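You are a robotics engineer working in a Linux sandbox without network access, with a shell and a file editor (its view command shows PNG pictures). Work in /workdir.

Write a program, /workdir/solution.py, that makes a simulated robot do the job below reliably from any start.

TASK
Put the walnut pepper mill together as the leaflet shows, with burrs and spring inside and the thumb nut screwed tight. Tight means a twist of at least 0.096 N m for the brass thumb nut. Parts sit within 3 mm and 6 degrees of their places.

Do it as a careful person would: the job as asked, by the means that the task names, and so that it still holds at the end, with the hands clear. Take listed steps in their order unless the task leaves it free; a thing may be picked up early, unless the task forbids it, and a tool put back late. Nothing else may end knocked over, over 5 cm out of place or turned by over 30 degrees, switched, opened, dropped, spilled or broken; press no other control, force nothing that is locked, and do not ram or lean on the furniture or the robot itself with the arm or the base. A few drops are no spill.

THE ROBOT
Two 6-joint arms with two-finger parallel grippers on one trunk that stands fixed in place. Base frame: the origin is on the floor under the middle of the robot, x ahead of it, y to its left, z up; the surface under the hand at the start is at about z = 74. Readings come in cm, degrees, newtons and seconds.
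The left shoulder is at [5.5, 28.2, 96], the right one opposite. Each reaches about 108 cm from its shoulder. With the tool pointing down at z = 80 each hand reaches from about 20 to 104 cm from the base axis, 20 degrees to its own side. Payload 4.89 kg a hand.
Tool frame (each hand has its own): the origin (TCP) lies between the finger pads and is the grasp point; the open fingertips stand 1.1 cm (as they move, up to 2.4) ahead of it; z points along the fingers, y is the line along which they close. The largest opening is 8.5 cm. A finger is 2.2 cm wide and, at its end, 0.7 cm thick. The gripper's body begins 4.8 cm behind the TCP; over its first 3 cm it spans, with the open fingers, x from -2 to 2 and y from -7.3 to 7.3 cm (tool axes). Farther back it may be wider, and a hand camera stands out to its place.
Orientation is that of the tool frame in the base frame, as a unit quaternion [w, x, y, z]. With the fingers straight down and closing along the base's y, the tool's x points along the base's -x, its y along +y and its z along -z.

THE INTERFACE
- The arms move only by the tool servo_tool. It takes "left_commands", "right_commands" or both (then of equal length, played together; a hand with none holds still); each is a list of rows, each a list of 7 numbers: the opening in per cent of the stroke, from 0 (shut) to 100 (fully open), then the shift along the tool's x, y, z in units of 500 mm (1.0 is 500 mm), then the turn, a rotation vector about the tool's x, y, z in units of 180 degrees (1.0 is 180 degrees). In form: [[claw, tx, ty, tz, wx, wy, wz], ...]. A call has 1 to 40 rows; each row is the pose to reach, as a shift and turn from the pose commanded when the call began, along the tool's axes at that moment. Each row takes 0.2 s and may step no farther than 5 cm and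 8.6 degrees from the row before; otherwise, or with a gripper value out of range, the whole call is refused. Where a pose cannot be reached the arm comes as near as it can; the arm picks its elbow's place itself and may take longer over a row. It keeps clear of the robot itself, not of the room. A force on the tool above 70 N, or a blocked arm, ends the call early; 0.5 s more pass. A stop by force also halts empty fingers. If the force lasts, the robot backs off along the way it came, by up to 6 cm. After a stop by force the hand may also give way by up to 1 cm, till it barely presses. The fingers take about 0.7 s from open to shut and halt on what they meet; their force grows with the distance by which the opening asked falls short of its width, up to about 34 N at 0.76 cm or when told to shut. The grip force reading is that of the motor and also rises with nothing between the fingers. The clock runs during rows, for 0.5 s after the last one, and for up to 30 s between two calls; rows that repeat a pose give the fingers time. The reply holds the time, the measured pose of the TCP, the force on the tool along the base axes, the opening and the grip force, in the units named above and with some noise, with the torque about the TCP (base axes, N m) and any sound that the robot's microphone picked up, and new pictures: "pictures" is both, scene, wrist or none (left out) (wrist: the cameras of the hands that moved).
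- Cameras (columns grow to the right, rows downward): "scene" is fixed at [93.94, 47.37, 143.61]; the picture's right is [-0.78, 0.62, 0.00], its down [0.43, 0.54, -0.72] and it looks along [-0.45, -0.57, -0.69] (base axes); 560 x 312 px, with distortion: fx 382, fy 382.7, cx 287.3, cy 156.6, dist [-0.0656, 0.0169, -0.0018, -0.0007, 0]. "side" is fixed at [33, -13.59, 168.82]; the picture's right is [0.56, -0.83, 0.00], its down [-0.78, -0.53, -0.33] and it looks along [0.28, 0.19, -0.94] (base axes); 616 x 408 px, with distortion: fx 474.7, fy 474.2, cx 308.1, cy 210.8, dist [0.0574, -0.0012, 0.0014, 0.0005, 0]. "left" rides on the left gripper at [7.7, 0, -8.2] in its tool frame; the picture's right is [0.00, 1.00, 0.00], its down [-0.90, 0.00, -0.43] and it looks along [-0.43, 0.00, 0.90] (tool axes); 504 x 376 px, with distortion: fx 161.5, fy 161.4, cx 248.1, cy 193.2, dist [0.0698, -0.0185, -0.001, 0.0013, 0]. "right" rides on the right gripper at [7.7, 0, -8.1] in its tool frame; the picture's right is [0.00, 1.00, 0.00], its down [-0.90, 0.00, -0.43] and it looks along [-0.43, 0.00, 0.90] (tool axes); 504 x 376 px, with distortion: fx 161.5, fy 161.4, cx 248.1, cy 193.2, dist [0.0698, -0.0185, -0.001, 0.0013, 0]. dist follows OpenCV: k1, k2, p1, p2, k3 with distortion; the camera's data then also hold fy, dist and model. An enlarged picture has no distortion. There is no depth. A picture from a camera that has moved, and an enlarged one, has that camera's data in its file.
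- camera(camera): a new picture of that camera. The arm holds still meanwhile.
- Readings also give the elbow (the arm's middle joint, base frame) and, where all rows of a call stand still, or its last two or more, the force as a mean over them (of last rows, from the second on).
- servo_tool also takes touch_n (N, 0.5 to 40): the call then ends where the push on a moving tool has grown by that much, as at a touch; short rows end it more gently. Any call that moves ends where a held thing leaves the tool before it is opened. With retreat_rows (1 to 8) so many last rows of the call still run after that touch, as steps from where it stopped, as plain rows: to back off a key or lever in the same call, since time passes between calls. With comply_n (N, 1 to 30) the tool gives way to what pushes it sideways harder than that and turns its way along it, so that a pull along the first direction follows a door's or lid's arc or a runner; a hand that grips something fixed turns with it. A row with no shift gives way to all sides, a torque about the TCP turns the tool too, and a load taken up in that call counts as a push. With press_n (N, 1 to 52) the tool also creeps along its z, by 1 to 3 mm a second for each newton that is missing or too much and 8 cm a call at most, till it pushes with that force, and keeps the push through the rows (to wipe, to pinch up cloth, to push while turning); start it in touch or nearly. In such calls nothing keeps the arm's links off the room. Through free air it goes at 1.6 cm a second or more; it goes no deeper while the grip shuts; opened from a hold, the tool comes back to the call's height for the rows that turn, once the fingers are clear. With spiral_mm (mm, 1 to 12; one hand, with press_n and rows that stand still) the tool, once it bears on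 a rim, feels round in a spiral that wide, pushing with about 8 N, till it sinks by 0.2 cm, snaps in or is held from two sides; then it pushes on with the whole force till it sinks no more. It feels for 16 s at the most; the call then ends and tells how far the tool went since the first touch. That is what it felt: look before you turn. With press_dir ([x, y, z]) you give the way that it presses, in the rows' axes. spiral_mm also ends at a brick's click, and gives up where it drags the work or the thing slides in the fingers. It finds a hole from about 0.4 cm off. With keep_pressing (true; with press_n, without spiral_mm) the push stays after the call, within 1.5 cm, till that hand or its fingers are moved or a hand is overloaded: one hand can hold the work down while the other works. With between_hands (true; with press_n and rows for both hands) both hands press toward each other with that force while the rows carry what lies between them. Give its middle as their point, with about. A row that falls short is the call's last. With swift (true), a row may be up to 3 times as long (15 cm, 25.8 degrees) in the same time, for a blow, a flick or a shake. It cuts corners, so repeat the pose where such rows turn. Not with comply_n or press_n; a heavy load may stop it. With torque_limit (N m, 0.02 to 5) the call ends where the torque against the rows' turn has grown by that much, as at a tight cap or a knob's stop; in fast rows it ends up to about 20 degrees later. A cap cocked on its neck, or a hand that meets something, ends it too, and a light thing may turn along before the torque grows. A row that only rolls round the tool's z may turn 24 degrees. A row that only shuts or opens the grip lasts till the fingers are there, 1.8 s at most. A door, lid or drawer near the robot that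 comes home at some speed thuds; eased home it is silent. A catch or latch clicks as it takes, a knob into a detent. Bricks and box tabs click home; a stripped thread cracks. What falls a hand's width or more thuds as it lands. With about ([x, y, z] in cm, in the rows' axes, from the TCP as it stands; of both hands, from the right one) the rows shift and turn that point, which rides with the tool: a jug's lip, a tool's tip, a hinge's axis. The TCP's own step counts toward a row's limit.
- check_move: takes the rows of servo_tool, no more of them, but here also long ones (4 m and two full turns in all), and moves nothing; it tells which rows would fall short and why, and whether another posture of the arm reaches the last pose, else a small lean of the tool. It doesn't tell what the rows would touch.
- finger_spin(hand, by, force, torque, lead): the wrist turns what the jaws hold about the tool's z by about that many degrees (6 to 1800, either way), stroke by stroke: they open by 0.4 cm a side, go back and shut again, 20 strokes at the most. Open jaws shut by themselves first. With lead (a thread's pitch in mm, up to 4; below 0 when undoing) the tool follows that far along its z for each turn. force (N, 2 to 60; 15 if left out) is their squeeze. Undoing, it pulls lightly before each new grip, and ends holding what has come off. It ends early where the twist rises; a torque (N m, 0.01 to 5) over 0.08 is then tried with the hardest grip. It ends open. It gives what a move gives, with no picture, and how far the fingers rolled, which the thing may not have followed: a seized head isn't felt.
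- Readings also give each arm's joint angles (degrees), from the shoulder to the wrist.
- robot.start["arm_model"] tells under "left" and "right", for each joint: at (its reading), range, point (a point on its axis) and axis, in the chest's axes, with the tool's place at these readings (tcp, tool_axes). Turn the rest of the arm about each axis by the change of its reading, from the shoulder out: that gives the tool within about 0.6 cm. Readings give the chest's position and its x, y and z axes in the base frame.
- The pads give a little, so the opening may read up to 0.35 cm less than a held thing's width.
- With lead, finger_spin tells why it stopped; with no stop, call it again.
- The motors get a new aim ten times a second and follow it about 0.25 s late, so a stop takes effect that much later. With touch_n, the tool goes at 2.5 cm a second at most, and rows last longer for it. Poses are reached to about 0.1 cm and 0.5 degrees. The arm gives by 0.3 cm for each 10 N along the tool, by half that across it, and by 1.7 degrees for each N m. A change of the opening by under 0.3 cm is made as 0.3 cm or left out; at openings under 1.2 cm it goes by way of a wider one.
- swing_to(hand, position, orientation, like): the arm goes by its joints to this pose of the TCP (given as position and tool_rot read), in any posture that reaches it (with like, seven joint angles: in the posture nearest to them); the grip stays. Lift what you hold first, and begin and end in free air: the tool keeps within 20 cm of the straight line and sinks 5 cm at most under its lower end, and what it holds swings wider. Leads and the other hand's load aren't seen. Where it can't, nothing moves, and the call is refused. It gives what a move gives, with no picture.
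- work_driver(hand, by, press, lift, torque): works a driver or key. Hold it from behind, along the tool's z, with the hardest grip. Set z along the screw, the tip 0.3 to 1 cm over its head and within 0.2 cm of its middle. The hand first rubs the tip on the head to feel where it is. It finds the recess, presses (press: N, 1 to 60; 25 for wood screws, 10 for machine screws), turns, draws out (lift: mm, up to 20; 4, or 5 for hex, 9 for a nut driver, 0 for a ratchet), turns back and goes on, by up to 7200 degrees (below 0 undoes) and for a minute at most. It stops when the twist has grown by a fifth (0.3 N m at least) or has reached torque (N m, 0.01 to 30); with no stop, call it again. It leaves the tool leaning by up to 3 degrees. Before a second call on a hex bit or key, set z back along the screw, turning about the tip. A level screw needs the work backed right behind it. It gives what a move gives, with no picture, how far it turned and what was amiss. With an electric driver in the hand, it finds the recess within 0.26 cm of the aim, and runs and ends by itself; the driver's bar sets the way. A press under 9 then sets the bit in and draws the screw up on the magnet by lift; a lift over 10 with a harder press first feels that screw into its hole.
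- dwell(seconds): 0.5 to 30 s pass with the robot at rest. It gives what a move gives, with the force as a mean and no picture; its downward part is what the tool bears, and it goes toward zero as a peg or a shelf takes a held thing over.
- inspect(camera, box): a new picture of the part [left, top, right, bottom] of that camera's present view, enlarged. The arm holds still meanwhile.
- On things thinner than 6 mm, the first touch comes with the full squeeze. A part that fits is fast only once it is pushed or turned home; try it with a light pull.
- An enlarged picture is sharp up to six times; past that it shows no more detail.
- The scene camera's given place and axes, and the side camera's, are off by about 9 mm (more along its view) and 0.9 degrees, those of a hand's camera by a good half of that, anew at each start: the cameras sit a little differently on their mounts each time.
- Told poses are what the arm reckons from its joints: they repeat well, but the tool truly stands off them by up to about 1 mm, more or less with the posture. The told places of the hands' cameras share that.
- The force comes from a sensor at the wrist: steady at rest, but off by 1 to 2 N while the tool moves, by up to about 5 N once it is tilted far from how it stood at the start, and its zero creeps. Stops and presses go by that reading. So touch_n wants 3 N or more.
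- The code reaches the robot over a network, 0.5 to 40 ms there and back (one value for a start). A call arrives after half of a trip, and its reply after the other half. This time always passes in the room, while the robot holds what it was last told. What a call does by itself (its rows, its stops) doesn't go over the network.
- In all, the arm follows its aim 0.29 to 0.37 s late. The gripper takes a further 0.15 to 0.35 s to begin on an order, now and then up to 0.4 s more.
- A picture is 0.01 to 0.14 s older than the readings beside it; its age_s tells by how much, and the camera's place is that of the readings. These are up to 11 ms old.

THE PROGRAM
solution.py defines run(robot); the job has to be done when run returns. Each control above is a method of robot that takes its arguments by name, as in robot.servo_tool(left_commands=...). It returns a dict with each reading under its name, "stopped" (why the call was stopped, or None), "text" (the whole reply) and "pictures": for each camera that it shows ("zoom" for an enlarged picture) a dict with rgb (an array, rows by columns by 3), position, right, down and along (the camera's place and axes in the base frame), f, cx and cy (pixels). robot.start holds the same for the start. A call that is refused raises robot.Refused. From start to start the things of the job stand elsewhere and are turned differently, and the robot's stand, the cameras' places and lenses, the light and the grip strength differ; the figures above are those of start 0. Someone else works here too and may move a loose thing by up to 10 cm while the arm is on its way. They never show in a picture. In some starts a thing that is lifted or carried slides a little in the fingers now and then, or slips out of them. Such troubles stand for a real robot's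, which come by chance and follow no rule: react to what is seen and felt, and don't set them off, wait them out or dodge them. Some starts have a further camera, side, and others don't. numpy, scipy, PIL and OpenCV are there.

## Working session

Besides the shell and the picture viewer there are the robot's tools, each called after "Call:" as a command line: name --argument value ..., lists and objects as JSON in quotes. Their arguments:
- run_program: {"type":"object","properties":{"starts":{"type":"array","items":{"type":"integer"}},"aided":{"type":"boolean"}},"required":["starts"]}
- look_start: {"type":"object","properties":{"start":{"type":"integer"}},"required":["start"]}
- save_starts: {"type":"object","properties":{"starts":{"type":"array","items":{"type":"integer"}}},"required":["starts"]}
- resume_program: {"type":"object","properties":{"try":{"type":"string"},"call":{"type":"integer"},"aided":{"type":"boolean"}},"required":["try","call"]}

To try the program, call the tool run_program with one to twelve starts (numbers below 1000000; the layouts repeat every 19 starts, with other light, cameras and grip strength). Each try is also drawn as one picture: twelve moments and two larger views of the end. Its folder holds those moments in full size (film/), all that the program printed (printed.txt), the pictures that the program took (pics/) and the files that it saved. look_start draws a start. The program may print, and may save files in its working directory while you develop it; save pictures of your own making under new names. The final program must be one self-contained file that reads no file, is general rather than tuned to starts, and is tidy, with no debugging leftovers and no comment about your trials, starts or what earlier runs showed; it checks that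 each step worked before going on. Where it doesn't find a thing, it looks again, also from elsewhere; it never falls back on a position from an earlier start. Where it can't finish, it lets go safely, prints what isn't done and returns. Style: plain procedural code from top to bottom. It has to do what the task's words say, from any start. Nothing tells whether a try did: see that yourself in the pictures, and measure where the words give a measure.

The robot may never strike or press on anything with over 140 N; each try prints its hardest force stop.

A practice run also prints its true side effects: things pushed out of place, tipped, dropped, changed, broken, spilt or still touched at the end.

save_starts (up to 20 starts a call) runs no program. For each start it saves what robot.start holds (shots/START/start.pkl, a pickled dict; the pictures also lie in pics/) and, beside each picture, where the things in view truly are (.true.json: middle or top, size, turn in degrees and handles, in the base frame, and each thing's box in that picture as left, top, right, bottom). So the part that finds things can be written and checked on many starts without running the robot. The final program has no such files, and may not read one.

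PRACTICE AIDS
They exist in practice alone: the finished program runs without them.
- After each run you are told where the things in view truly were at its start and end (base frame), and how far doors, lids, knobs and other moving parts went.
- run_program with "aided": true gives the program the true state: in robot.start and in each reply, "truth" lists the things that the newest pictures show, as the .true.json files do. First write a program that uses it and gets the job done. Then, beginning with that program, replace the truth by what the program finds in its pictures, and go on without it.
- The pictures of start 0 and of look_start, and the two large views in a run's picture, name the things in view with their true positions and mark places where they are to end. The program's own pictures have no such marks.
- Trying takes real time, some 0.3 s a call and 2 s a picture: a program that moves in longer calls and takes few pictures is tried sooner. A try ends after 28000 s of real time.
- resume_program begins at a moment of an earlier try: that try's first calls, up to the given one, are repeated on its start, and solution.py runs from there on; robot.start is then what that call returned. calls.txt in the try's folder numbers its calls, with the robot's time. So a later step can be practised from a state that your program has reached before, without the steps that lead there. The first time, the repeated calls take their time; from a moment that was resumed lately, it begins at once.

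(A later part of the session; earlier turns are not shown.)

Call:
run_program --starts '[0]' --aided true

```text
start 0: the program ran to its end; ended at 18 s after 241 calls; force stops 0; side effects: none; picture: runs/012_start0/film.png
truly, at the start (base frame, cm): mill foot middle [61.8, -2.1, 82.6], turned 85.0 degrees; white cone burr middle [59.4, -17.4, 76.0], turned -50.0 degrees; grey ring burr middle [53.1, 5.6, 76.1], turned 170.0 degrees; steel spring middle [64.0, -17.7, 76.4], turned -45.0 degrees; walnut barrel middle [57.3, 18.5, 79.6], turned 161.0 degrees; brass bearing disc middle [75.5, -15.3, 75.7], turned -63.0 degrees; walnut mill head middle [66.0, -25.6, 76.4], turned -66.0 degrees; brass crank middle [49.6, -15.1, 75.1], turned 100.0 degrees; brass thumb nut middle [56.1, -5.4, 76.1], turned -23.0 degrees; grey plastic board middle [65.8, -7.0, 74.6], turned -90.0 degrees; pepper mill leaflet middle [92.7, -5.8, 87.3], turned -92.0 degrees
truly, at the end (base frame, cm): mill foot middle [61.8, -2.1, 82.6], turned 85.0 degrees; white cone burr middle [59.4, -17.4, 76.0], turned -50.0 degrees; grey ring burr middle [53.1, 5.6, 76.1], turned 170.0 degrees; steel spring middle [64.0, -17.7, 76.4], turned -45.0 degrees; walnut barrel middle [57.3, 18.5, 79.6], turned 161.0 degrees; brass bearing disc middle [75.5, -15.3, 75.7], turned -63.0 degrees; walnut mill head middle [66.0, -25.6, 76.4], turned -66.0 degrees; brass crank middle [49.6, -15.1, 75.1], turned 100.0 degrees; brass thumb nut middle [56.1, -5.4, 76.1], turned -23.0 degrees; grey plastic board middle [65.8, -7.0, 74.6], turned -90.0 degrees
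[62, -2, 100] 8.5 27.5 ................--
[62, -2, 100] 8.5 45 .......--.......--
left hand would fall short: row 9 (row 9: the arm would meet the robot's body; short by 0.5 cm and 3.0 degrees; no clear posture reaches the last pose from here; it does with the tool turned by [6.0, 5.0, 13.0] degrees about the base axes)
[62, -2, 100] 8.5 60 ..X..-----......--
[62, -2, 100] 8.5 -45 ................--
[62, -2, 100] 3 27.5 ................--
[62, -2, 100] 3 45 .......--.......--
[62, -2, 100] 3 60 .....-----......--
[62, -2, 100] 3 -45 ................--
[45, 15, 100] 8.5 27.5 .................-
[45, 15, 100] 8.5 45 ...............---
left hand would fall short: row 10, 11 (row 10: the arm would meet the robot's body; short by 0.5 cm and 4.0 degrees; no clear posture reaches the last pose from here; it does with the tool turned by [7.0, 0.0, 13.0] degrees about the base axes)
left hand would fall short: row 10 (row 10: the arm would meet the robot's body; short by 0.4 cm and 3.0 degrees; no clear posture reaches the last pose from here; it does with the tool turned by [-9.0, 8.0, -9.0] degrees about the base axes)
[45, 15, 100] 8.5 60 XXX............---
[45, 15, 100] 8.5 -45 -.....--........--
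[45, 15, 100] 3 27.5 .................-
[45, 15, 100] 3 45 ...............---
[45, 15, 100] 3 60 XX.............---
[45, 15, 100] 3 -45 -.....--........--
```

```bash
cd /workdir/dev; ls -la; cat mk.sh; cat p0_head.py p1_models.py
```

```text
total 188
drwxr-xr-x 2 agent agent  4096 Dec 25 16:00 .
drwxr-xr-x 7 agent agent  4096 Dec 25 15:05 ..
-rw-r--r-- 1 agent agent  2314 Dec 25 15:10 ba.py
-rw-r--r-- 1 agent agent  1129 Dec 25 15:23 cals.pkl
-rw-r--r-- 1 agent agent  3017 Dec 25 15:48 dbg.py
-rw-r--r-- 1 agent agent  4049 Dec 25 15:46 dv.py
-rw-r--r-- 1 agent agent  1245 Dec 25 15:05 e1.py
-rw-r--r-- 1 agent agent  1826 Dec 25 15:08 e2.py
-rw-r--r-- 1 agent agent  1239 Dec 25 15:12 e3.py
-rw-r--r-- 1 agent agent  2451 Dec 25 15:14 e4.py
-rw-r--r-- 1 agent agent  1040 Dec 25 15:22 e5.py
-rw-r--r-- 1 agent agent  1129 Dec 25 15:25 fcals.pkl
-rw-r--r-- 1 agent agent  2569 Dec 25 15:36 fitshape.py
-rw-r--r-- 1 agent agent  2996 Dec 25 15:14 lib0.py
-rw-r--r-- 1 agent agent     0 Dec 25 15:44 log.txt
-rw-r--r-- 1 agent agent  1539 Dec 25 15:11 meas.py
-rwxr-xr-x 1 agent agent    55 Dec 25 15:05 mk.sh
-rw-r--r-- 1 agent agent  2142 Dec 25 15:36 p0_head.py
-rw-r--r-- 1 agent agent  7344 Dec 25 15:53 p1_models.py
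-rw-r--r-- 1 agent agent  8537 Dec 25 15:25 p2_fit.py
-rw-r--r-- 1 agent agent 11263 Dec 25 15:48 p3_arm.py
-rw-r--r-- 1 agent agent  5768 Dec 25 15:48 p4_look.py
-rw-r--r-- 1 agent agent 14114 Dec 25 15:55 p6_handle.py
-rw-r--r-- 1 agent agent  1852 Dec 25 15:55 r1.py
-rw-r--r-- 1 agent agent  1370 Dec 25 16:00 r2.py
-rw-r--r-- 1 agent agent   140 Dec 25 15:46 sf.py
-rw-r--r-- 1 agent agent   725 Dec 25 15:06 sheet.py
-rw-r--r-- 1 agent agent   547 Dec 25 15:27 t1.py
-rw-r--r-- 1 agent agent   780 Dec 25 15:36 t2.py
-rw-r--r-- 1 agent agent  1158 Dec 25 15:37 t3.py
-rw-r--r-- 1 agent agent   525 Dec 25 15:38 t4.py
-rw-r--r-- 1 agent agent  2039 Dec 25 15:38 t5.py
-rw-r--r-- 1 agent agent  2056 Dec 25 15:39 t6.py
-rw-r--r-- 1 agent agent   588 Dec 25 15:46 t7.py
-rw-r--r-- 1 agent agent  1620 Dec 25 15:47 t8.py
-rw-r--r-- 1 agent agent  1289 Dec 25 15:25 t_cal.py
-rw-r--r-- 1 agent agent  1135 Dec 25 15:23 t_fin.py
-rw-r--r-- 1 agent agent  1088 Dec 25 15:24 t_fin2.py
#!/bin/bash
cd /workdir/dev; cat "$@" > ../solution.py
"""Put the walnut pepper mill together.

Lengths are in cm, angles in degrees, poses are 4 x 4 matrices.  A part's own
frame has its origin in the middle of its underside and z along its bore.
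"""
import cv2
import numpy as np
from scipy.optimize import linear_sum_assignment
from scipy.spatial.transform import Rotation

UP = np.array([0.0, 0.0, 1.0])
FINGERS_DOWN = np.diag([1.0, -1.0, -1.0])
HANDS = ("left", "right")


class Trouble(Exception):
    """A step that could not be done."""


# ---------------------------------------------------------------- poses

def turn(vector):
    return cv2.Rodrigues(np.radians(np.asarray(vector, float)))[0]


def turn_vector(rot):
    return np.degrees(Rotation.from_matrix(rot).as_rotvec())


def frame(position=(0, 0, 0), rot=np.eye(3)):
    pose = np.eye(4)
    pose[:3, :3] = rot
    pose[:3, 3] = position
    return pose


def inverse(pose):
    return frame(-pose[:3, :3].T @ pose[:3, 3], pose[:3, :3].T)


def place(pose, points):
    return np.asarray(points, float) @ pose[:3, :3].T + pose[:3, 3]


def shifted(pose, shift):
    return frame(shift) @ pose


def turned(pose, vector, pivot):
    return frame(pivot, turn(vector)) @ frame(-np.asarray(pivot, float)) @ pose


def unit(v):
    v = np.asarray(v, float)
    return v / np.maximum(np.linalg.norm(v, axis=-1, keepdims=True), 1e-9)


def angle(a, b):
    return np.degrees(np.arccos(np.clip(unit(a) @ unit(b), -1, 1)))


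def wrap(value, period=360.0):
    return (value + period / 2) % period - period / 2


def level(heading):
    return np.array([np.cos(np.radians(heading)), np.sin(np.radians(heading)), 0.0])


def heading_of(v):
    return np.degrees(np.arctan2(v[1], v[0]))


def swing(a, b):
    """The shortest rotation that takes direction a to direction b."""
    axis = np.cross(unit(a), unit(b))
    if np.linalg.norm(axis) < 1e-6:
        axis = np.cross(a, [0.6, 0.8, 0.01])
    return turn(unit(axis) * angle(a, b))


def tool_rot(heading, lean=0.0):
    """Fingers down, the camera's side toward heading, leaning so that the camera rises."""
    return turn([0, 0, heading]) @ turn([0, -lean, 0]) @ FINGERS_DOWN


# ---------------------------------------------------------------- shapes

def oblong(x, y, corners=(0.0, 0.0)):
    """A rectangle with these half sides as (angles, radii); corners rounds its two ends in y."""
    points = []
    for k, (sx, sy) in enumerate(((1, 1), (-1, 1), (-1, -1), (1, -1))):
        r = corners[k // 2]
        arc = (k + np.linspace(0, 1, 6 if r else 1)) * np.pi / 2
        points += list(np.c_[sx * (x - r) + r * np.cos(arc), sy * (y - r) + r * np.sin(arc)])
    x, y = np.transpose(points)
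    return np.arctan2(y, x) % (2 * np.pi), np.hypot(x, y)


CIRCLE = np.arange(48) * np.pi / 24, np.ones(48)
SQUARE = oblong(1, 1)


def body(profile, section=CIRCLE, at=(0, 0, 0), twist=0.0):
    """A section scaled along z by a profile of (radius, height) pairs."""
    angles, radii = section
    corners = np.c_[radii * np.cos(angles), radii * np.sin(angles)]
    sides = np.roll(corners, -1, 0) - corners
    outward = unit(sides[:, ::-1] * [1, -1])
    fine = np.radians(np.arange(720) / 2)
    k = (np.searchsorted(angles, fine, "right") - 1) % len(angles)
    reach = (corners[k] * outward[k]).sum(1) / (outward[k] * np.c_[np.cos(fine), np.sin(fine)]).sum(1)
    return dict(profile=np.array(profile, float), section=section, reach=reach, at=np.array(at, float), twist=twist)


def within(shape, points, margin):
    p = points - shape["at"]
    radius, height = shape["profile"].T
    limit = np.interp(p[..., 2], height, radius)
    if shape["section"] is not CIRCLE:
        bearing = np.degrees(np.arctan2(p[..., 1], p[..., 0])) - shape["twist"] * p[..., 2]
        limit = limit * shape["reach"][np.int32(bearing * 2 + 1440.5) % 720]
    return (np.hypot(p[..., 0], p[..., 1]) < limit + margin) & \
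        (p[..., 2] > height[0] - margin) & (p[..., 2] < height[-1] + margin)


def solid_at(model, points, margin=0.025):
    inside = np.zeros(points.shape[:-1], bool)
    for outer, bore in model["solids"]:
        here = within(outer, points, -margin)
        inside |= here if bore is None else here & ~within(bore, points, margin)
    return inside


def body_edges(shape, hollow, spacing):
    """Rows of (point, tangent, the two faces' normals, length, sharp) along a body's mesh edges."""
    angles, radii = shape["section"]
    rings = np.array([np.c_[r * radii * np.cos(angles + np.radians(shape["twist"] * z)),
                            r * radii * np.sin(angles + np.radians(shape["twist"] * z)), np.full(len(radii), z)]
                      for r, z in shape["profile"]]) + shape["at"]
    ahead = np.roll(rings, -1, 1)
    faces = unit(np.cross(ahead[1:] - rings[:-1], rings[1:] - ahead[:-1])) * (-1 if hollow else 1)
    cap = np.tile(UP, (1, len(radii), 1))
    capped = np.concatenate([-cap, faces, cap])
    rows = []
    for a, b, n1, n2, limit in ((rings, ahead, capped[:-1], capped[1:], 0.85),
                                (rings[:-1], rings[1:], faces, np.roll(faces, 1, 1), 0.3)):
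        for p, q, u, v in zip(*(x.reshape(-1, 3) for x in (a, b, n1, n2))):
            length = np.linalg.norm(q - p)
            count = int(length / spacing) + 1
            rows += [np.r_[p + (q - p) * (k + 0.5) / count, unit(q - p), u, v, length / count, u @ v < limit]
                     for k in range(count)]
    return np.array(rows)


def make_model(solids, spacing=0.2, around=()):
    """Solids are (outer, bore) pairs of bodies; those around them hide edges but show none."""
    edges = np.concatenate([body_edges(shape, k == 1, spacing)
                            for pair in solids for k, shape in enumerate(pair) if shape is not None])
    points = edges[:, :3]
    low, high = points.min(0), points.max(0)
    return dict(solids=[*solids, *around], edges=edges, middle=(low + high) / 2, half=(high - low) / 2,
                size=np.linalg.norm(high - low),
                skin=points[np.unique(np.round(points / 0.5), axis=0, return_index=True)[1]])


def raised(solids, height):
    return [tuple(shape and dict(shape, at=shape["at"] + height * UP) for shape in pair) for pair in solids]


SHOULDER, SHAFT_TOP = 13.82, 14.8
FLUTES = np.arange(60) * np.pi / 30, 1 + 0.075 * np.cos(np.arange(60) * np.pi / 3)
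SOLIDS = {
    "foot": [(body([(2.72, 0), (2.8, 0.08), (2.8, 1.32), (2.72, 1.4)]), None),
             (body([(2.1, 1.4), (2.1, 2.4)]), body([(1.67, 1.4), (1.67, 2.3), (1.76, 2.4)])),
             (body([(0.242, 1.4), (0.242, SHOULDER)], SQUARE), None),
             (body([(0.246, SHOULDER), (0.246, 14.64), (0.158, SHAFT_TOP)]), None)],
    "cone": [(body([(0.94, 0), (0.93, 0.3), (0.92, 0.6), (0.9, 0.85), (0.82, 1.1), (0.74, 1.35), (0.658, 1.6)],
                   FLUTES, twist=-14.3), body([(0.295, 0), (0.295, 1.6)], SQUARE))],
    "ring": [(body([(1.52, 0), (1.6, 0.08), (1.6, 1.73), (1.54, 1.8)]),
              body([(1.2, 0), (1.09, 0.12), (1.09, 1.62), (1.28, 1.8)]))],
    "spring": [(body([(0.625, 0.05), (0.625, 2.35)]), body([(0.525, 0.05), (0.525, 2.35)]))],
    "barrel": [(body([(2.79, 0), (2.8, 1.12), (2.63, 1.53), (2.68, 2.1), (2.18, 5.17), (2.43, 7.38), (2.59, 8.0),
                      (2.59, 8.8)]),
                body([(2.26, 0), (2.2, 0.1), (2.2, 1.05), (1.7, 1.06), (1.7, 8.7), (1.79, 8.8)]))],
    "disc": [(body([(1.55, 0), (1.64, 0.08), (1.64, 0.6)]), body([(0.57, 0), (0.425, 0.15), (0.425, 0.6)])),
             (body([(2.44, 0.6), (2.5, 0.66), (2.5, 0.89), (2.45, 0.95)]), body([(0.425, 0.6), (0.425, 0.95)]))],
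    "head": [(body([(2.4, 0), (2.64, 0.5), (2.61, 1.66), (2.17, 2.34), (2.03, 2.5)]),
              body([(0.58, 0), (0.41, 0.15), (0.41, 2.5)]))],
    "crank": [(body([(0.89, 0), (0.89, 0.75), (0.85, 0.79)]), body([(0.295, 0), (0.295, 0.79)], SQUARE)),
              (body([(1, 0), (1, 0.33)], oblong(2.37, 0.42), at=(3.07, 0, 0)), None),
              (body([(0.47, 0.33), (0.66, 0.85), (0.73, 1.3), (0.69, 1.65), (0.4, 2.2)], at=(4.9, 0, 0)), None)],
    "nut": [(body([(0.91, 0), (1.0, 0.08), (1.0, 1.1), (0.975, 1.13), (0.96, 1.3), (0.89, 1.48), (0.72, 1.66),
                   (0.52, 1.79), (0.25, 1.88), (0.01, 1.92)]), body([(0.42, 0), (0.285, 0.14), (0.285, 1.2)]))],
}
MODELS = {name: make_model(solids) for name, solids in SOLIDS.items()}
PAD = oblong(1.095, 1.875, (0.49, 0))
PADS = make_model([(body([(1, a), (1, b)], PAD, at=(0, -0.72, 0)), None)
                   for a, b in ((4.27, 4.43), (4.43, 4.935), (-4.43, -4.27), (-4.935, -4.43))], 0.1)
PADS_IN_TOOL = frame(rot=turn([90, 0, 0]))

# The parts in the leaflet's order: the height of each one's seat over the foot's underside, its width where
# it is gripped, how far down the fingertips come on it, and the leans of the hand that let the shaft pass.
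ORDER = ("cone", "ring", "spring", "barrel", "disc", "head", "crank", "nut")
SEAT = dict(foot=0.0, cone=1.4, ring=1.4, spring=3.0, barrel=1.4, disc=9.6, head=10.55, crank=13.05, nut=13.85)
WIDTH = dict(foot=5.6, cone=2.0, ring=3.2, spring=1.3, barrel=5.2, disc=5.0, head=5.25, crank=1.78, nut=2.0)
LOWEST = dict(foot=0.3, cone=0.25, ring=0.7, spring=0.9, barrel=7.4, disc=0.3, head=0.5, crank=0.15, nut=0.3)
WAIST = dict(foot=0.9, cone=0.6, ring=0.9, spring=1.2, barrel=4.6, disc=0.75, head=1.15, crank=0.4, nut=0.7)
LEANS = dict(cone=(27.5, 50), ring=(27.5, 50), spring=(27.5, 50), barrel=(0,), disc=(0, 27.5), head=(0, 27.5),
             crank=(27.5, 0), nut=(0,))
KEYED = ("cone", "crank")
```

```bash
cd /workdir/dev; cat p2_fit.py p3_arm.py
```

```text
# ---------------------------------------------------------------- matching shapes to pictures

def make_view(rgb, pose, f, cx, cy, blocks=()):
    """A pinhole picture with its colour gradients; blocks are boxes that hide what is behind them."""
    image = cv2.GaussianBlur(np.float32(rgb), (0, 0), 1.1)
    gx, gy = (cv2.Sobel(image, cv2.CV_32F, *d, scale=0.125) for d in ((1, 0), (0, 1)))
    xx, xy, yy = (gx * gx).sum(2), (gx * gy).sum(2), (gy * gy).sum(2)
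    floor = max(2.5 * np.sqrt(np.percentile(xx + yy, 40)), 2.0)
    return dict(image=image, tensor=np.dstack([xx, xy, yy]), floor=floor, pose=pose, f=f,
                centre=np.array([cx, cy]), blocks=blocks, maps={})


def project(view, points):
    p = (np.asarray(points, float) - view["pose"][:3, 3]) @ view["pose"][:3, :3]
    depth = np.maximum(p[..., 2:], 0.5)
    return view["centre"] + view["f"] * p[..., :2] / depth, depth[..., 0]


def ray(view, pixels):
    flat = (np.asarray(pixels, float) - view["centre"]) / view["f"]
    return np.concatenate([flat, np.ones_like(flat[..., :1])], -1) @ view["pose"][:3, :3].T


def sample(image, pixels):
    return cv2.remap(image, np.float32(pixels), None, cv2.INTER_LINEAR)


def blocked(view, points):
    hidden = np.zeros(len(points), bool)
    for to_box, half in view["blocks"]:
        start = place(to_box, view["pose"][:3, 3])
        step = place(to_box, points) - start + 1e-9
        a, b = (-half - start) / step, (half - start) / step
        enter, leave = np.minimum(a, b).max(1), np.maximum(a, b).min(1)
        hidden |= (enter < leave) & (enter < 0.995) & (leave > 0)
    return hidden


def outline(model, pose, view):
    """The edges that a model shows in a view: points, pixels, pixel normals and lengths in cm."""
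    eye = place(inverse(pose), view["pose"][:3, 3])
    edges = model["edges"]
    look = eye - edges[:, :3]
    a, b = (look * edges[:, 6:9]).sum(1), (look * edges[:, 9:12]).sum(1)
    edges = edges[(a * b < 0) | ((edges[:, 13] > 0) & (a > 0))]
    look = unit(eye - edges[:, :3])
    steps = 0.05 + model["size"] * np.linspace(0, 1, 22) ** 2
    edges = edges[~solid_at(model, edges[:, None, :3] + look[:, None] * steps[:, None]).any(1)]
    points = place(pose, edges[:, :3])
    pixels, depth = project(view, points)
    along = (project(view, points + 0.01 * edges[:, 3:6] @ pose[:3, :3].T)[0] - pixels) * 100
    length = edges[:, 12] * np.linalg.norm(along, axis=1) * depth / view["f"]
    keep = (pixels > 3).all(1) & (pixels < np.array(view["image"].shape[1::-1]) - 4).all(1) & ~blocked(view, points)
    return points[keep], pixels[keep], unit(along[keep])[:, ::-1] * [1, -1], length[keep]


def nearest_edges(view, pixels, normals, spread):
    """For each outline point: how far along its normal the picture has an edge, and how sure that is."""
    reach = int(2.5 * spread) + 2
    offsets = np.arange(-reach, reach + 1.0)
    tensor = sample(view["tensor"], pixels[:, None] + normals[:, None] * offsets[:, None])
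    nx, ny = normals[:, :1], normals[:, 1:]
    across = np.maximum(tensor[..., 0] * nx * nx + 2 * tensor[..., 1] * nx * ny + tensor[..., 2] * ny * ny, 0)
    total = tensor[..., 0] + tensor[..., 2] + 1e-6
    strength = np.sqrt(across)
    sure = (across / total) ** 4 * across / (across + view["floor"] ** 2)
    left, middle, right = strength[:, :-2], strength[:, 1:-1], strength[:, 2:]
    peak = (middle > left) & (middle >= right)
    where = offsets[1:-1] + 0.5 * (left - right) / np.minimum(left + right - 2 * middle, -1e-6) * peak
    worth = peak * sure[:, 1:-1] * np.exp(-0.5 * (where / spread) ** 2)
    best = np.argmax(worth * middle ** 0.3, 1)
    rows = np.arange(len(best))
    return where[rows, best], worth[rows, best]


def refine(pairs, pose, loose, spreads=(6, 4, 3, 2, 2, 1.5, 1.5)):
    """Move a pose till the model's edges lie on those of the pictures.

    pairs are (model, view); loose gives how far the pose may be off along and about x, y and z.
    """
    pivot = pairs[0][0]["middle"]
    moved = np.zeros(6)
    stiffness = np.diag(1 / np.r_[loose[:3], np.radians(loose[3:])] ** 2)
    for spread in spreads:
        centre = place(pose, pivot)
        normal, right = stiffness.copy(), -stiffness @ moved
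        for model, view in pairs:
            points, pixels, normals, length = outline(model, pose, view)
            if len(points) < 3:
                continue
            gap, worth = nearest_edges(view, pixels, normals, spread)
            depth = project(view, points)[1][:, None]
            slope = (normals * (pixels - view["centre"])).sum(1, keepdims=True)
            push = np.c_[view["f"] * normals, -slope] / depth @ view["pose"][:3, :3].T
            rows = np.c_[push, np.cross(points - centre, push)]
            weight = worth * length * view["f"] / depth[:, 0] / 12 / spread ** 2
            normal += rows.T @ (rows * weight[:, None])
            right += rows.T @ (gap * weight)
        step = np.linalg.solve(normal, right)
        moved += step
        pose = shifted(turned(pose, np.degrees(step[3:]), centre), step[:3])
    return pose


def support(pairs, pose, spread=1.5):
    """How much of the outline the pictures bear out: (cm borne out, cm in all)."""
    found = total = 0.0
    for model, view in pairs:
        _, pixels, normals, length = outline(model, pose, view)
        if len(pixels) >= 3:
            found += nearest_edges(view, pixels, normals, spread)[1] @ length
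            total += length.sum()
    return found, max(total, 1e-6)


def edge_field(view, blur):
    """The picture's thinned edges as doubled directions, smeared over blur pixels."""
    blur = round(1.3 ** round(np.log(max(blur, 0.9)) / np.log(1.3)), 2)
    maps = view["maps"]
    if 0 not in maps:
        xx, xy, yy = np.moveaxis(view["tensor"], 2, 0)
        total = xx + yy
        across = 0.5 * np.arctan2(2 * xy, xx - yy)
        step = np.dstack([np.cos(across), np.sin(across)])
        here = np.dstack(np.meshgrid(np.arange(xx.shape[1]), np.arange(xx.shape[0])))
        thin = (total >= sample(total, here + step)) & (total > sample(total, here - step))
        strong = thin * total / (total + view["floor"] ** 2) ** 2
        maps[0] = np.float32(np.dstack([(xx - yy) * strong, 2 * xy * strong]))
    if blur not in maps:
        field = cv2.GaussianBlur(maps[0], (0, 0), blur) * np.float32(2.5 * blur)
        maps[blur] = field / np.maximum(np.linalg.norm(field, axis=2, keepdims=True), 1)
    return maps[blur]


def scan(pairs, pose, shifts, step, count=120):
    """The outline's match at each of many shifts of a pose: (cm borne out for each, cm in all)."""
    found, total = np.zeros(len(shifts)), 1e-6
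    for model, view in pairs:
        points, _, normals, length = outline(model, pose, view)
        if len(points) < 3:
            continue
        pick = np.searchsorted(np.cumsum(length), (np.arange(count) + 0.5) / count * length.sum())
        nx, ny = np.float32(normals[pick].T)
        rot, eye = view["pose"][:3, :3], view["pose"][:3, 3]
        local, moves = np.float32((points[pick] - eye) @ rot), np.float32(shifts @ rot)
        field = edge_field(view, 0.55 * step * view["f"] / local[:, 2].mean())
        for first in range(0, len(shifts), 8000):
            x, y, z = (moves[first:first + 8000, k, None] + local[:, k] for k in range(3))
            seen = cv2.remap(field, x / z * np.float32(view["f"]) + np.float32(view["centre"][0]),
                             y / z * np.float32(view["f"]) + np.float32(view["centre"][1]), cv2.INTER_LINEAR)
            found[first:first + 8000] += (seen[..., 0] @ (nx * nx - ny * ny) + seen[..., 1] @ (2 * nx * ny)) \
                * length.sum() / count
        total += length.sum()
    return found, total


def lattice(reach, step):
    axes = [np.arange(-int(r / step), int(r / step) + 1) * step for r in reach]
    return np.stack(np.meshgrid(*axes, indexing="ij"), -1).reshape(-1, 3)


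def settle(pairs, poses, shifts, step, loose, keep=4):
    """The best fit from several starting poses, each tried at all shifts: (pose, share borne out)."""
    starts = []
    for pose in poses:
        found, total = scan(pairs, pose, shifts, step)
        starts.append((found.max() - 0.2 * total, shifted(pose, shifts[found.argmax()])))
    fits = []
    for _, pose in sorted(starts, key=lambda s: -s[0])[:keep]:
        pose = refine(pairs, pose, loose)
        found, total = support(pairs, pose)
        fits.append((found - 0.3 * total, pose, found / total))
    return max(fits, key=lambda s: s[0])[1:]


# ---------------------------------------------------------------- the arms and the room they need

STROKE = 8.5
PAD_CORNER = 0.49
BOARD, BOARD_CORNER = np.array([14.0, 28.0, 1.2]), 2.0
LEAFLET_GAP, LEAFLET_SLOPE, LEAFLET_DEPTH = 1.4, 0.48, 13.0
CORNERS = lattice([1, 1, 1], 1)


def camera_of(picture):
    u, _, v = np.linalg.svd(np.transpose([picture["right"], picture["down"], picture["along"]]))
    return frame(picture["position"], u @ v)


def tool_of(reply, hand):
    w, x, y, z = reply[hand + "_tool_rot"]
    return frame(reply[hand + "_position"], Rotation.from_quat([x, y, z, w]).as_matrix())


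def make_arm(start, hand):
    model = start["arm_model"][hand]
    chest = frame(start["chest position"], np.transpose(start["chest axes"]))
    base, _, _, elbow, forearm, knuckle, _ = place(chest, model["point"])
    across = chest[:3, :3] @ model["axis"][1]
    tool = tool_of(start, hand)
    wrist = place(tool, place(inverse(tool), knuckle) * UP)
    return dict(pose=tool, aim=tool, width=start[hand + "_grip_width"], opening=STROKE, load=None,
                base=base, offset=(wrist - base) @ across, side=1 if hand == "left" else -1,
                bones=np.linalg.norm([elbow - base, forearm - elbow, wrist - knuckle, wrist - tool[:3, 3]], axis=1),
                picture=start["pictures"][hand])


def posture(arm, tool):
    """Where the joints lie for a tool pose, and the wrist's roll; None where it is out of reach."""
    upper, lower, link, hand = arm["bones"]
    wrist = tool[:3, 3] - hand * tool[:3, 2]
    out = wrist - arm["base"]
    if np.hypot(*out[:2]) < 30:
        return None
    across = level(heading_of(out) - np.degrees(np.arcsin(arm["offset"] / np.hypot(*out[:2]))) + 90)
    back = unit(np.cross(across, tool[:3, 2]))
    knuckle = wrist + link * back
    span = knuckle - arm["offset"] * across - arm["base"]
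    length = np.linalg.norm(span)
    roll = np.degrees(np.arctan2(back @ tool[:3, 1], back @ tool[:3, 0]))
    if not 22 < length < upper + lower - 2 or abs(roll) > 166 or abs(across @ tool[:3, 2]) > 0.92:
        return None
    bend = np.degrees(np.arccos((upper ** 2 + length ** 2 - lower ** 2) / (2 * upper * length)))
    elbow = arm["base"] + turn(-bend * across) @ span * upper / length
    return dict(joints=[wrist, knuckle, arm["base"] + span, elbow], roll=roll, stretch=length / (upper + lower))


def fingertip(width):
    return 1.12 + 1.28 * np.sqrt(max(0.0, 1 - (width / STROKE) ** 2))


def gripper_boxes(tool, width):
    """The gripper as boxes: (pose, half sides, what a cm of room beside it is worth)."""
    tip, inner = fingertip(width), width / 2
    finger = [(0.75, 0, 0.67, -3.75, 0), (1.1, 0, 0.67, -3.75, -0.3), (1.1, 0.67, 1.3, -4.5, -0.7),
              (1.1, 1.3, 2.6, -5, -3.2), (1.9, 0.2, 7.3 - inner, -4.8 - tip, -4.3)]
    spans = [((-x, side * (inner + y0), tip + z0), (x, side * (inner + y1), tip + z1), 1.0)
             for side in (-1, 1) for x, y0, y1, z0, z1 in finger]
    spans += [((-2, -7.3, -9), (2, 7.3, -4.8), 1.0), ((-3.75, -3.75, -31), (3.75, 3.75, -8.5), 0.7),
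              ((-5.4, -1.7, -11.8), (-3, 1.7, -8), 0.7), ((3.7, -2, -12), (7.2, 2, -10.3), 0.7)]
    boxes = [(tool @ frame(np.add(a, b) / 2), np.abs(np.subtract(a, b)) / 2, worth) for a, b, worth in spans]
    return boxes + [(tool @ frame([8.03, 0, -9.68], turn([0, -25.5, 0])), np.array([1.15, 2.3, 1.4]), 0.8)]


def link_boxes(joints):
    boxes = []
    for a, b, radius in zip(joints, joints[1:], (4.6, 5.5, 6.0)):
        half = np.array([radius, radius, np.linalg.norm(b - a) / 2 + radius])
        boxes.append((frame((a + b) / 2, swing(UP, b - a)), half, 0.4))
    return boxes


def load_box(arm, tool):
    if arm["load"] is None:
        return []
    name, held = arm["load"]
    return [(tool @ held @ frame(MODELS[name]["middle"]), MODELS[name]["half"], 1.0)]


def on_board(cell, points, margin=0.0):
    over = np.abs(place(inverse(cell["board"]), points)[..., :2]) - BOARD[:2] + BOARD_CORNER
    return np.linalg.norm(np.maximum(over, 0), axis=-1) < BOARD_CORNER + margin


def ground(cell, points, margin=0.0):
    return cell["board"][2, 3] - BOARD[2] * ~on_board(cell, points, margin)


def at_rest(cell, name, pose):
    """A part's pose, raised or lowered till it touches the board or the table."""
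    points = place(pose, MODELS[name]["edges"][:, :3])
    return shifted(pose, (ground(cell, points, -0.3) - points[:, 2]).max() * UP)


def board_rim(cell, depth):
    x, y = np.linspace(-1, 1, 70), np.linspace(-1, 1, 140)
    rim = np.concatenate([np.c_[x, 0 * x + s] for s in (-1, 1)] + [np.c_[0 * y + s, y] for s in (-1, 1)])
    return place(cell["board"], np.c_[rim * BOARD[:2], np.full(len(rim), -depth)])


def obstacles(cell, hand, without=(), other_arm=True):
    """Points on all that a hand has to keep clear of, with a weight for each."""
    groups = [(board_rim(cell, 0.7), 1.0), (board_rim(cell, 0), 8.0)]
    groups += [(place(pose, MODELS[name]["skin"]), 1.0) for name, pose in cell["parts"].items() if name not in without]
    if other_arm:
        arm = cell["arms"][HANDS[hand == "left"]]
        stance = posture(arm, arm["pose"])
        boxes = gripper_boxes(arm["pose"], arm["width"]) + (link_boxes(stance["joints"]) if stance else [])
        groups += [(place(pose, CORNERS * half), 0.6) for pose, half, _ in boxes]
    return np.concatenate([g[0] for g in groups]), np.concatenate([np.full(len(g[0]), g[1]) for g in groups])


def clearance(cell, boxes, things):
    """The least room between boxes and the things, the table and the leaflet behind the board."""
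    points, weights = things
    least = 3.0
    for pose, half, worth in boxes:
        near = np.abs(points - pose[:3, 3]).max(1) < np.linalg.norm(half) + 3
        if near.any():
            over = np.abs((points[near] - pose[:3, 3]) @ pose[:3, :3]) - half
            gaps = np.linalg.norm(np.maximum(over, 0), axis=1) + np.minimum(over.max(1), 0)
            least = min(least, worth * (gaps * weights[near]).min())
    corners = np.array([place(pose, CORNERS * half) for pose, half, _ in boxes])
    worth = np.array([[box[2]] for box in boxes])
    x, _, z = np.moveaxis(place(inverse(cell["board"]), corners), -1, 0)
    leaflet = BOARD[0] + LEAFLET_GAP + np.minimum(LEAFLET_SLOPE * (z + BOARD[2]), LEAFLET_DEPTH) - x
    floor = (corners[..., 2] - ground(cell, corners, 0.15)) * np.where(worth == 1, 8, 1)
    return min(least, (worth * np.minimum(leaflet, floor)).min())


def room_at(cell, hand, tool, width, things, loaded=False):
    """The room that a whole arm has at a tool pose; far below zero where it can't get there."""
    arm = cell["arms"][hand]
    stance = posture(arm, tool)
    if stance is None:
        return -9.0
    boxes = gripper_boxes(tool, width) + link_boxes(stance["joints"])
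    return clearance(cell, boxes + (load_box(arm, tool) if loaded else []), things)


# ---------------------------------------------------------------- moving

def control(cell, name, **arguments):
    reply = getattr(cell["robot"], name)(**arguments)
    for hand, arm in cell["arms"].items():
        if hand + "_position" in reply:
            arm["pose"], arm["width"] = tool_of(reply, hand), reply[hand + "_grip_width"]
    return reply


def servo(cell, hand, poses, opening=None, **options):
    """Take the tool through these poses; the reply is that of the last call made."""
    arm = cell["arms"][hand]
    if opening is not None:
        arm["opening"] = float(np.clip(opening, 0, STROKE))
    while True:
        steps = [inverse(arm["aim"]) @ pose for pose in poses[:40]]
        wide = [k for k, step in enumerate(steps) if np.linalg.norm(turn_vector(step[:3, :3])) > 140]
        steps = steps[:wide[0]] if wide else steps
        rows = [[100 * arm["opening"] / STROKE, *map(float, np.r_[step[:3, 3] / 50, turn_vector(step[:3, :3]) / 180])]
                for step in steps]
        reply = control(cell, "servo_tool", **{hand + "_commands": rows}, **options)
        arm["aim"], poses = poses[len(rows) - 1], poses[len(rows):]
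        if reply["stopped"] or "press_n" in options:
            arm["aim"] = arm["pose"]
        if reply["stopped"] or not poses:
            return reply


def glide(start, goal, step=3.5, detour=0.0):
    """Evenly spaced poses from start to goal; the hand turns about the vertical and leans as it goes."""
    ends = []
    for pose in (start, goal):
        lean = swing(-UP, pose[:3, 2])
        heading = heading_of(lean.T @ pose[:3, 0])
        ends.append(np.r_[pose[:3, 3], heading, turn([0, 0, -heading]) @ turn_vector(lean)])
    change = ends[1] - ends[0]
    change[3] = wrap(change[3])
    change[3] -= detour * np.sign(change[3])
    count = int(max(np.linalg.norm(change[:3]) / step, np.hypot(change[3], 1.3 * np.linalg.norm(change[4:])) / 6.5)) + 1
    return [frame(s[:3], turn([0, 0, s[3]]) @ turn(s[4:]) @ FINGERS_DOWN)
            for s in ends[0] + np.arange(1, count + 1)[:, None] / count * change]


def move(cell, hand, goal, step=3.5, opening=None, **options):
    """Go straight to a pose and settle there; tells whether something stopped the move."""
    poses = glide(cell["arms"][hand]["aim"], goal, step)
    return bool(servo(cell, hand, poses + [goal], opening, **options)["stopped"])


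def set_jaws(cell, hand, opening):
    servo(cell, hand, [cell["arms"][hand]["aim"]] * 3, opening)


def lifted(pose, height):
    return shifted(pose, max(0.0, height - pose[2, 3]) * UP)


def safe_height(cell, hand, tool):
    """The tool height at which gripper and load pass over the shaft."""
    arm = cell["arms"][hand]
    boxes = gripper_boxes(tool, 0) + load_box(arm, tool)
    hangs = tool[2, 3] - min(place(pose, CORNERS * half)[:, 2].min() for pose, half, _ in boxes)
    return cell["board"][2, 3] + SHAFT_TOP + 2 + hangs


def travel(cell, hand, goal, opening=None):
    """Go up, across and down to a pose in free air, on a way that is checked first."""
    arm = cell["arms"][hand]
    start, things = arm["aim"], obstacles(cell, hand)
    width = max(arm["width"], opening or 0)
    lowest = max(safe_height(cell, hand, start), safe_height(cell, hand, goal))
    for height, detour in ((lowest + extra, detour) for extra in (0, 7) for detour in (0, 360)):
        up, over = lifted(start, height), lifted(goal, height)
        way = glide(up, over, detour=detour) + glide(over, goal)
        stances = [posture(arm, pose) for pose in way]
        if None in stances or np.abs(np.diff([0.0] + [s["roll"] for s in stances])[1:]).max() > 90:
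            continue
        if all(room_at(cell, hand, pose, width, things, True) > 0.1 for pose in way):
            if up[2, 3] > start[2, 3] + 0.1 and servo(cell, hand, glide(start, up, 2.0))["stopped"]:
                raise Trouble("the %s hand was stopped on its way up" % hand)
            if servo(cell, hand, way + [goal], opening)["stopped"]:
                raise Trouble("the %s hand was stopped on its way" % hand)
            return
    raise Trouble("the %s hand has no free way" % hand)


def park(cell, hand):
    arm = cell["arms"][hand]
    rest = frame([46, 46 * arm["side"], cell["board"][2, 3] + 30], tool_rot(180))
    if np.linalg.norm(arm["pose"][:3, 3] - rest[:3, 3]) > 2:
        travel(cell, hand, rest)
```

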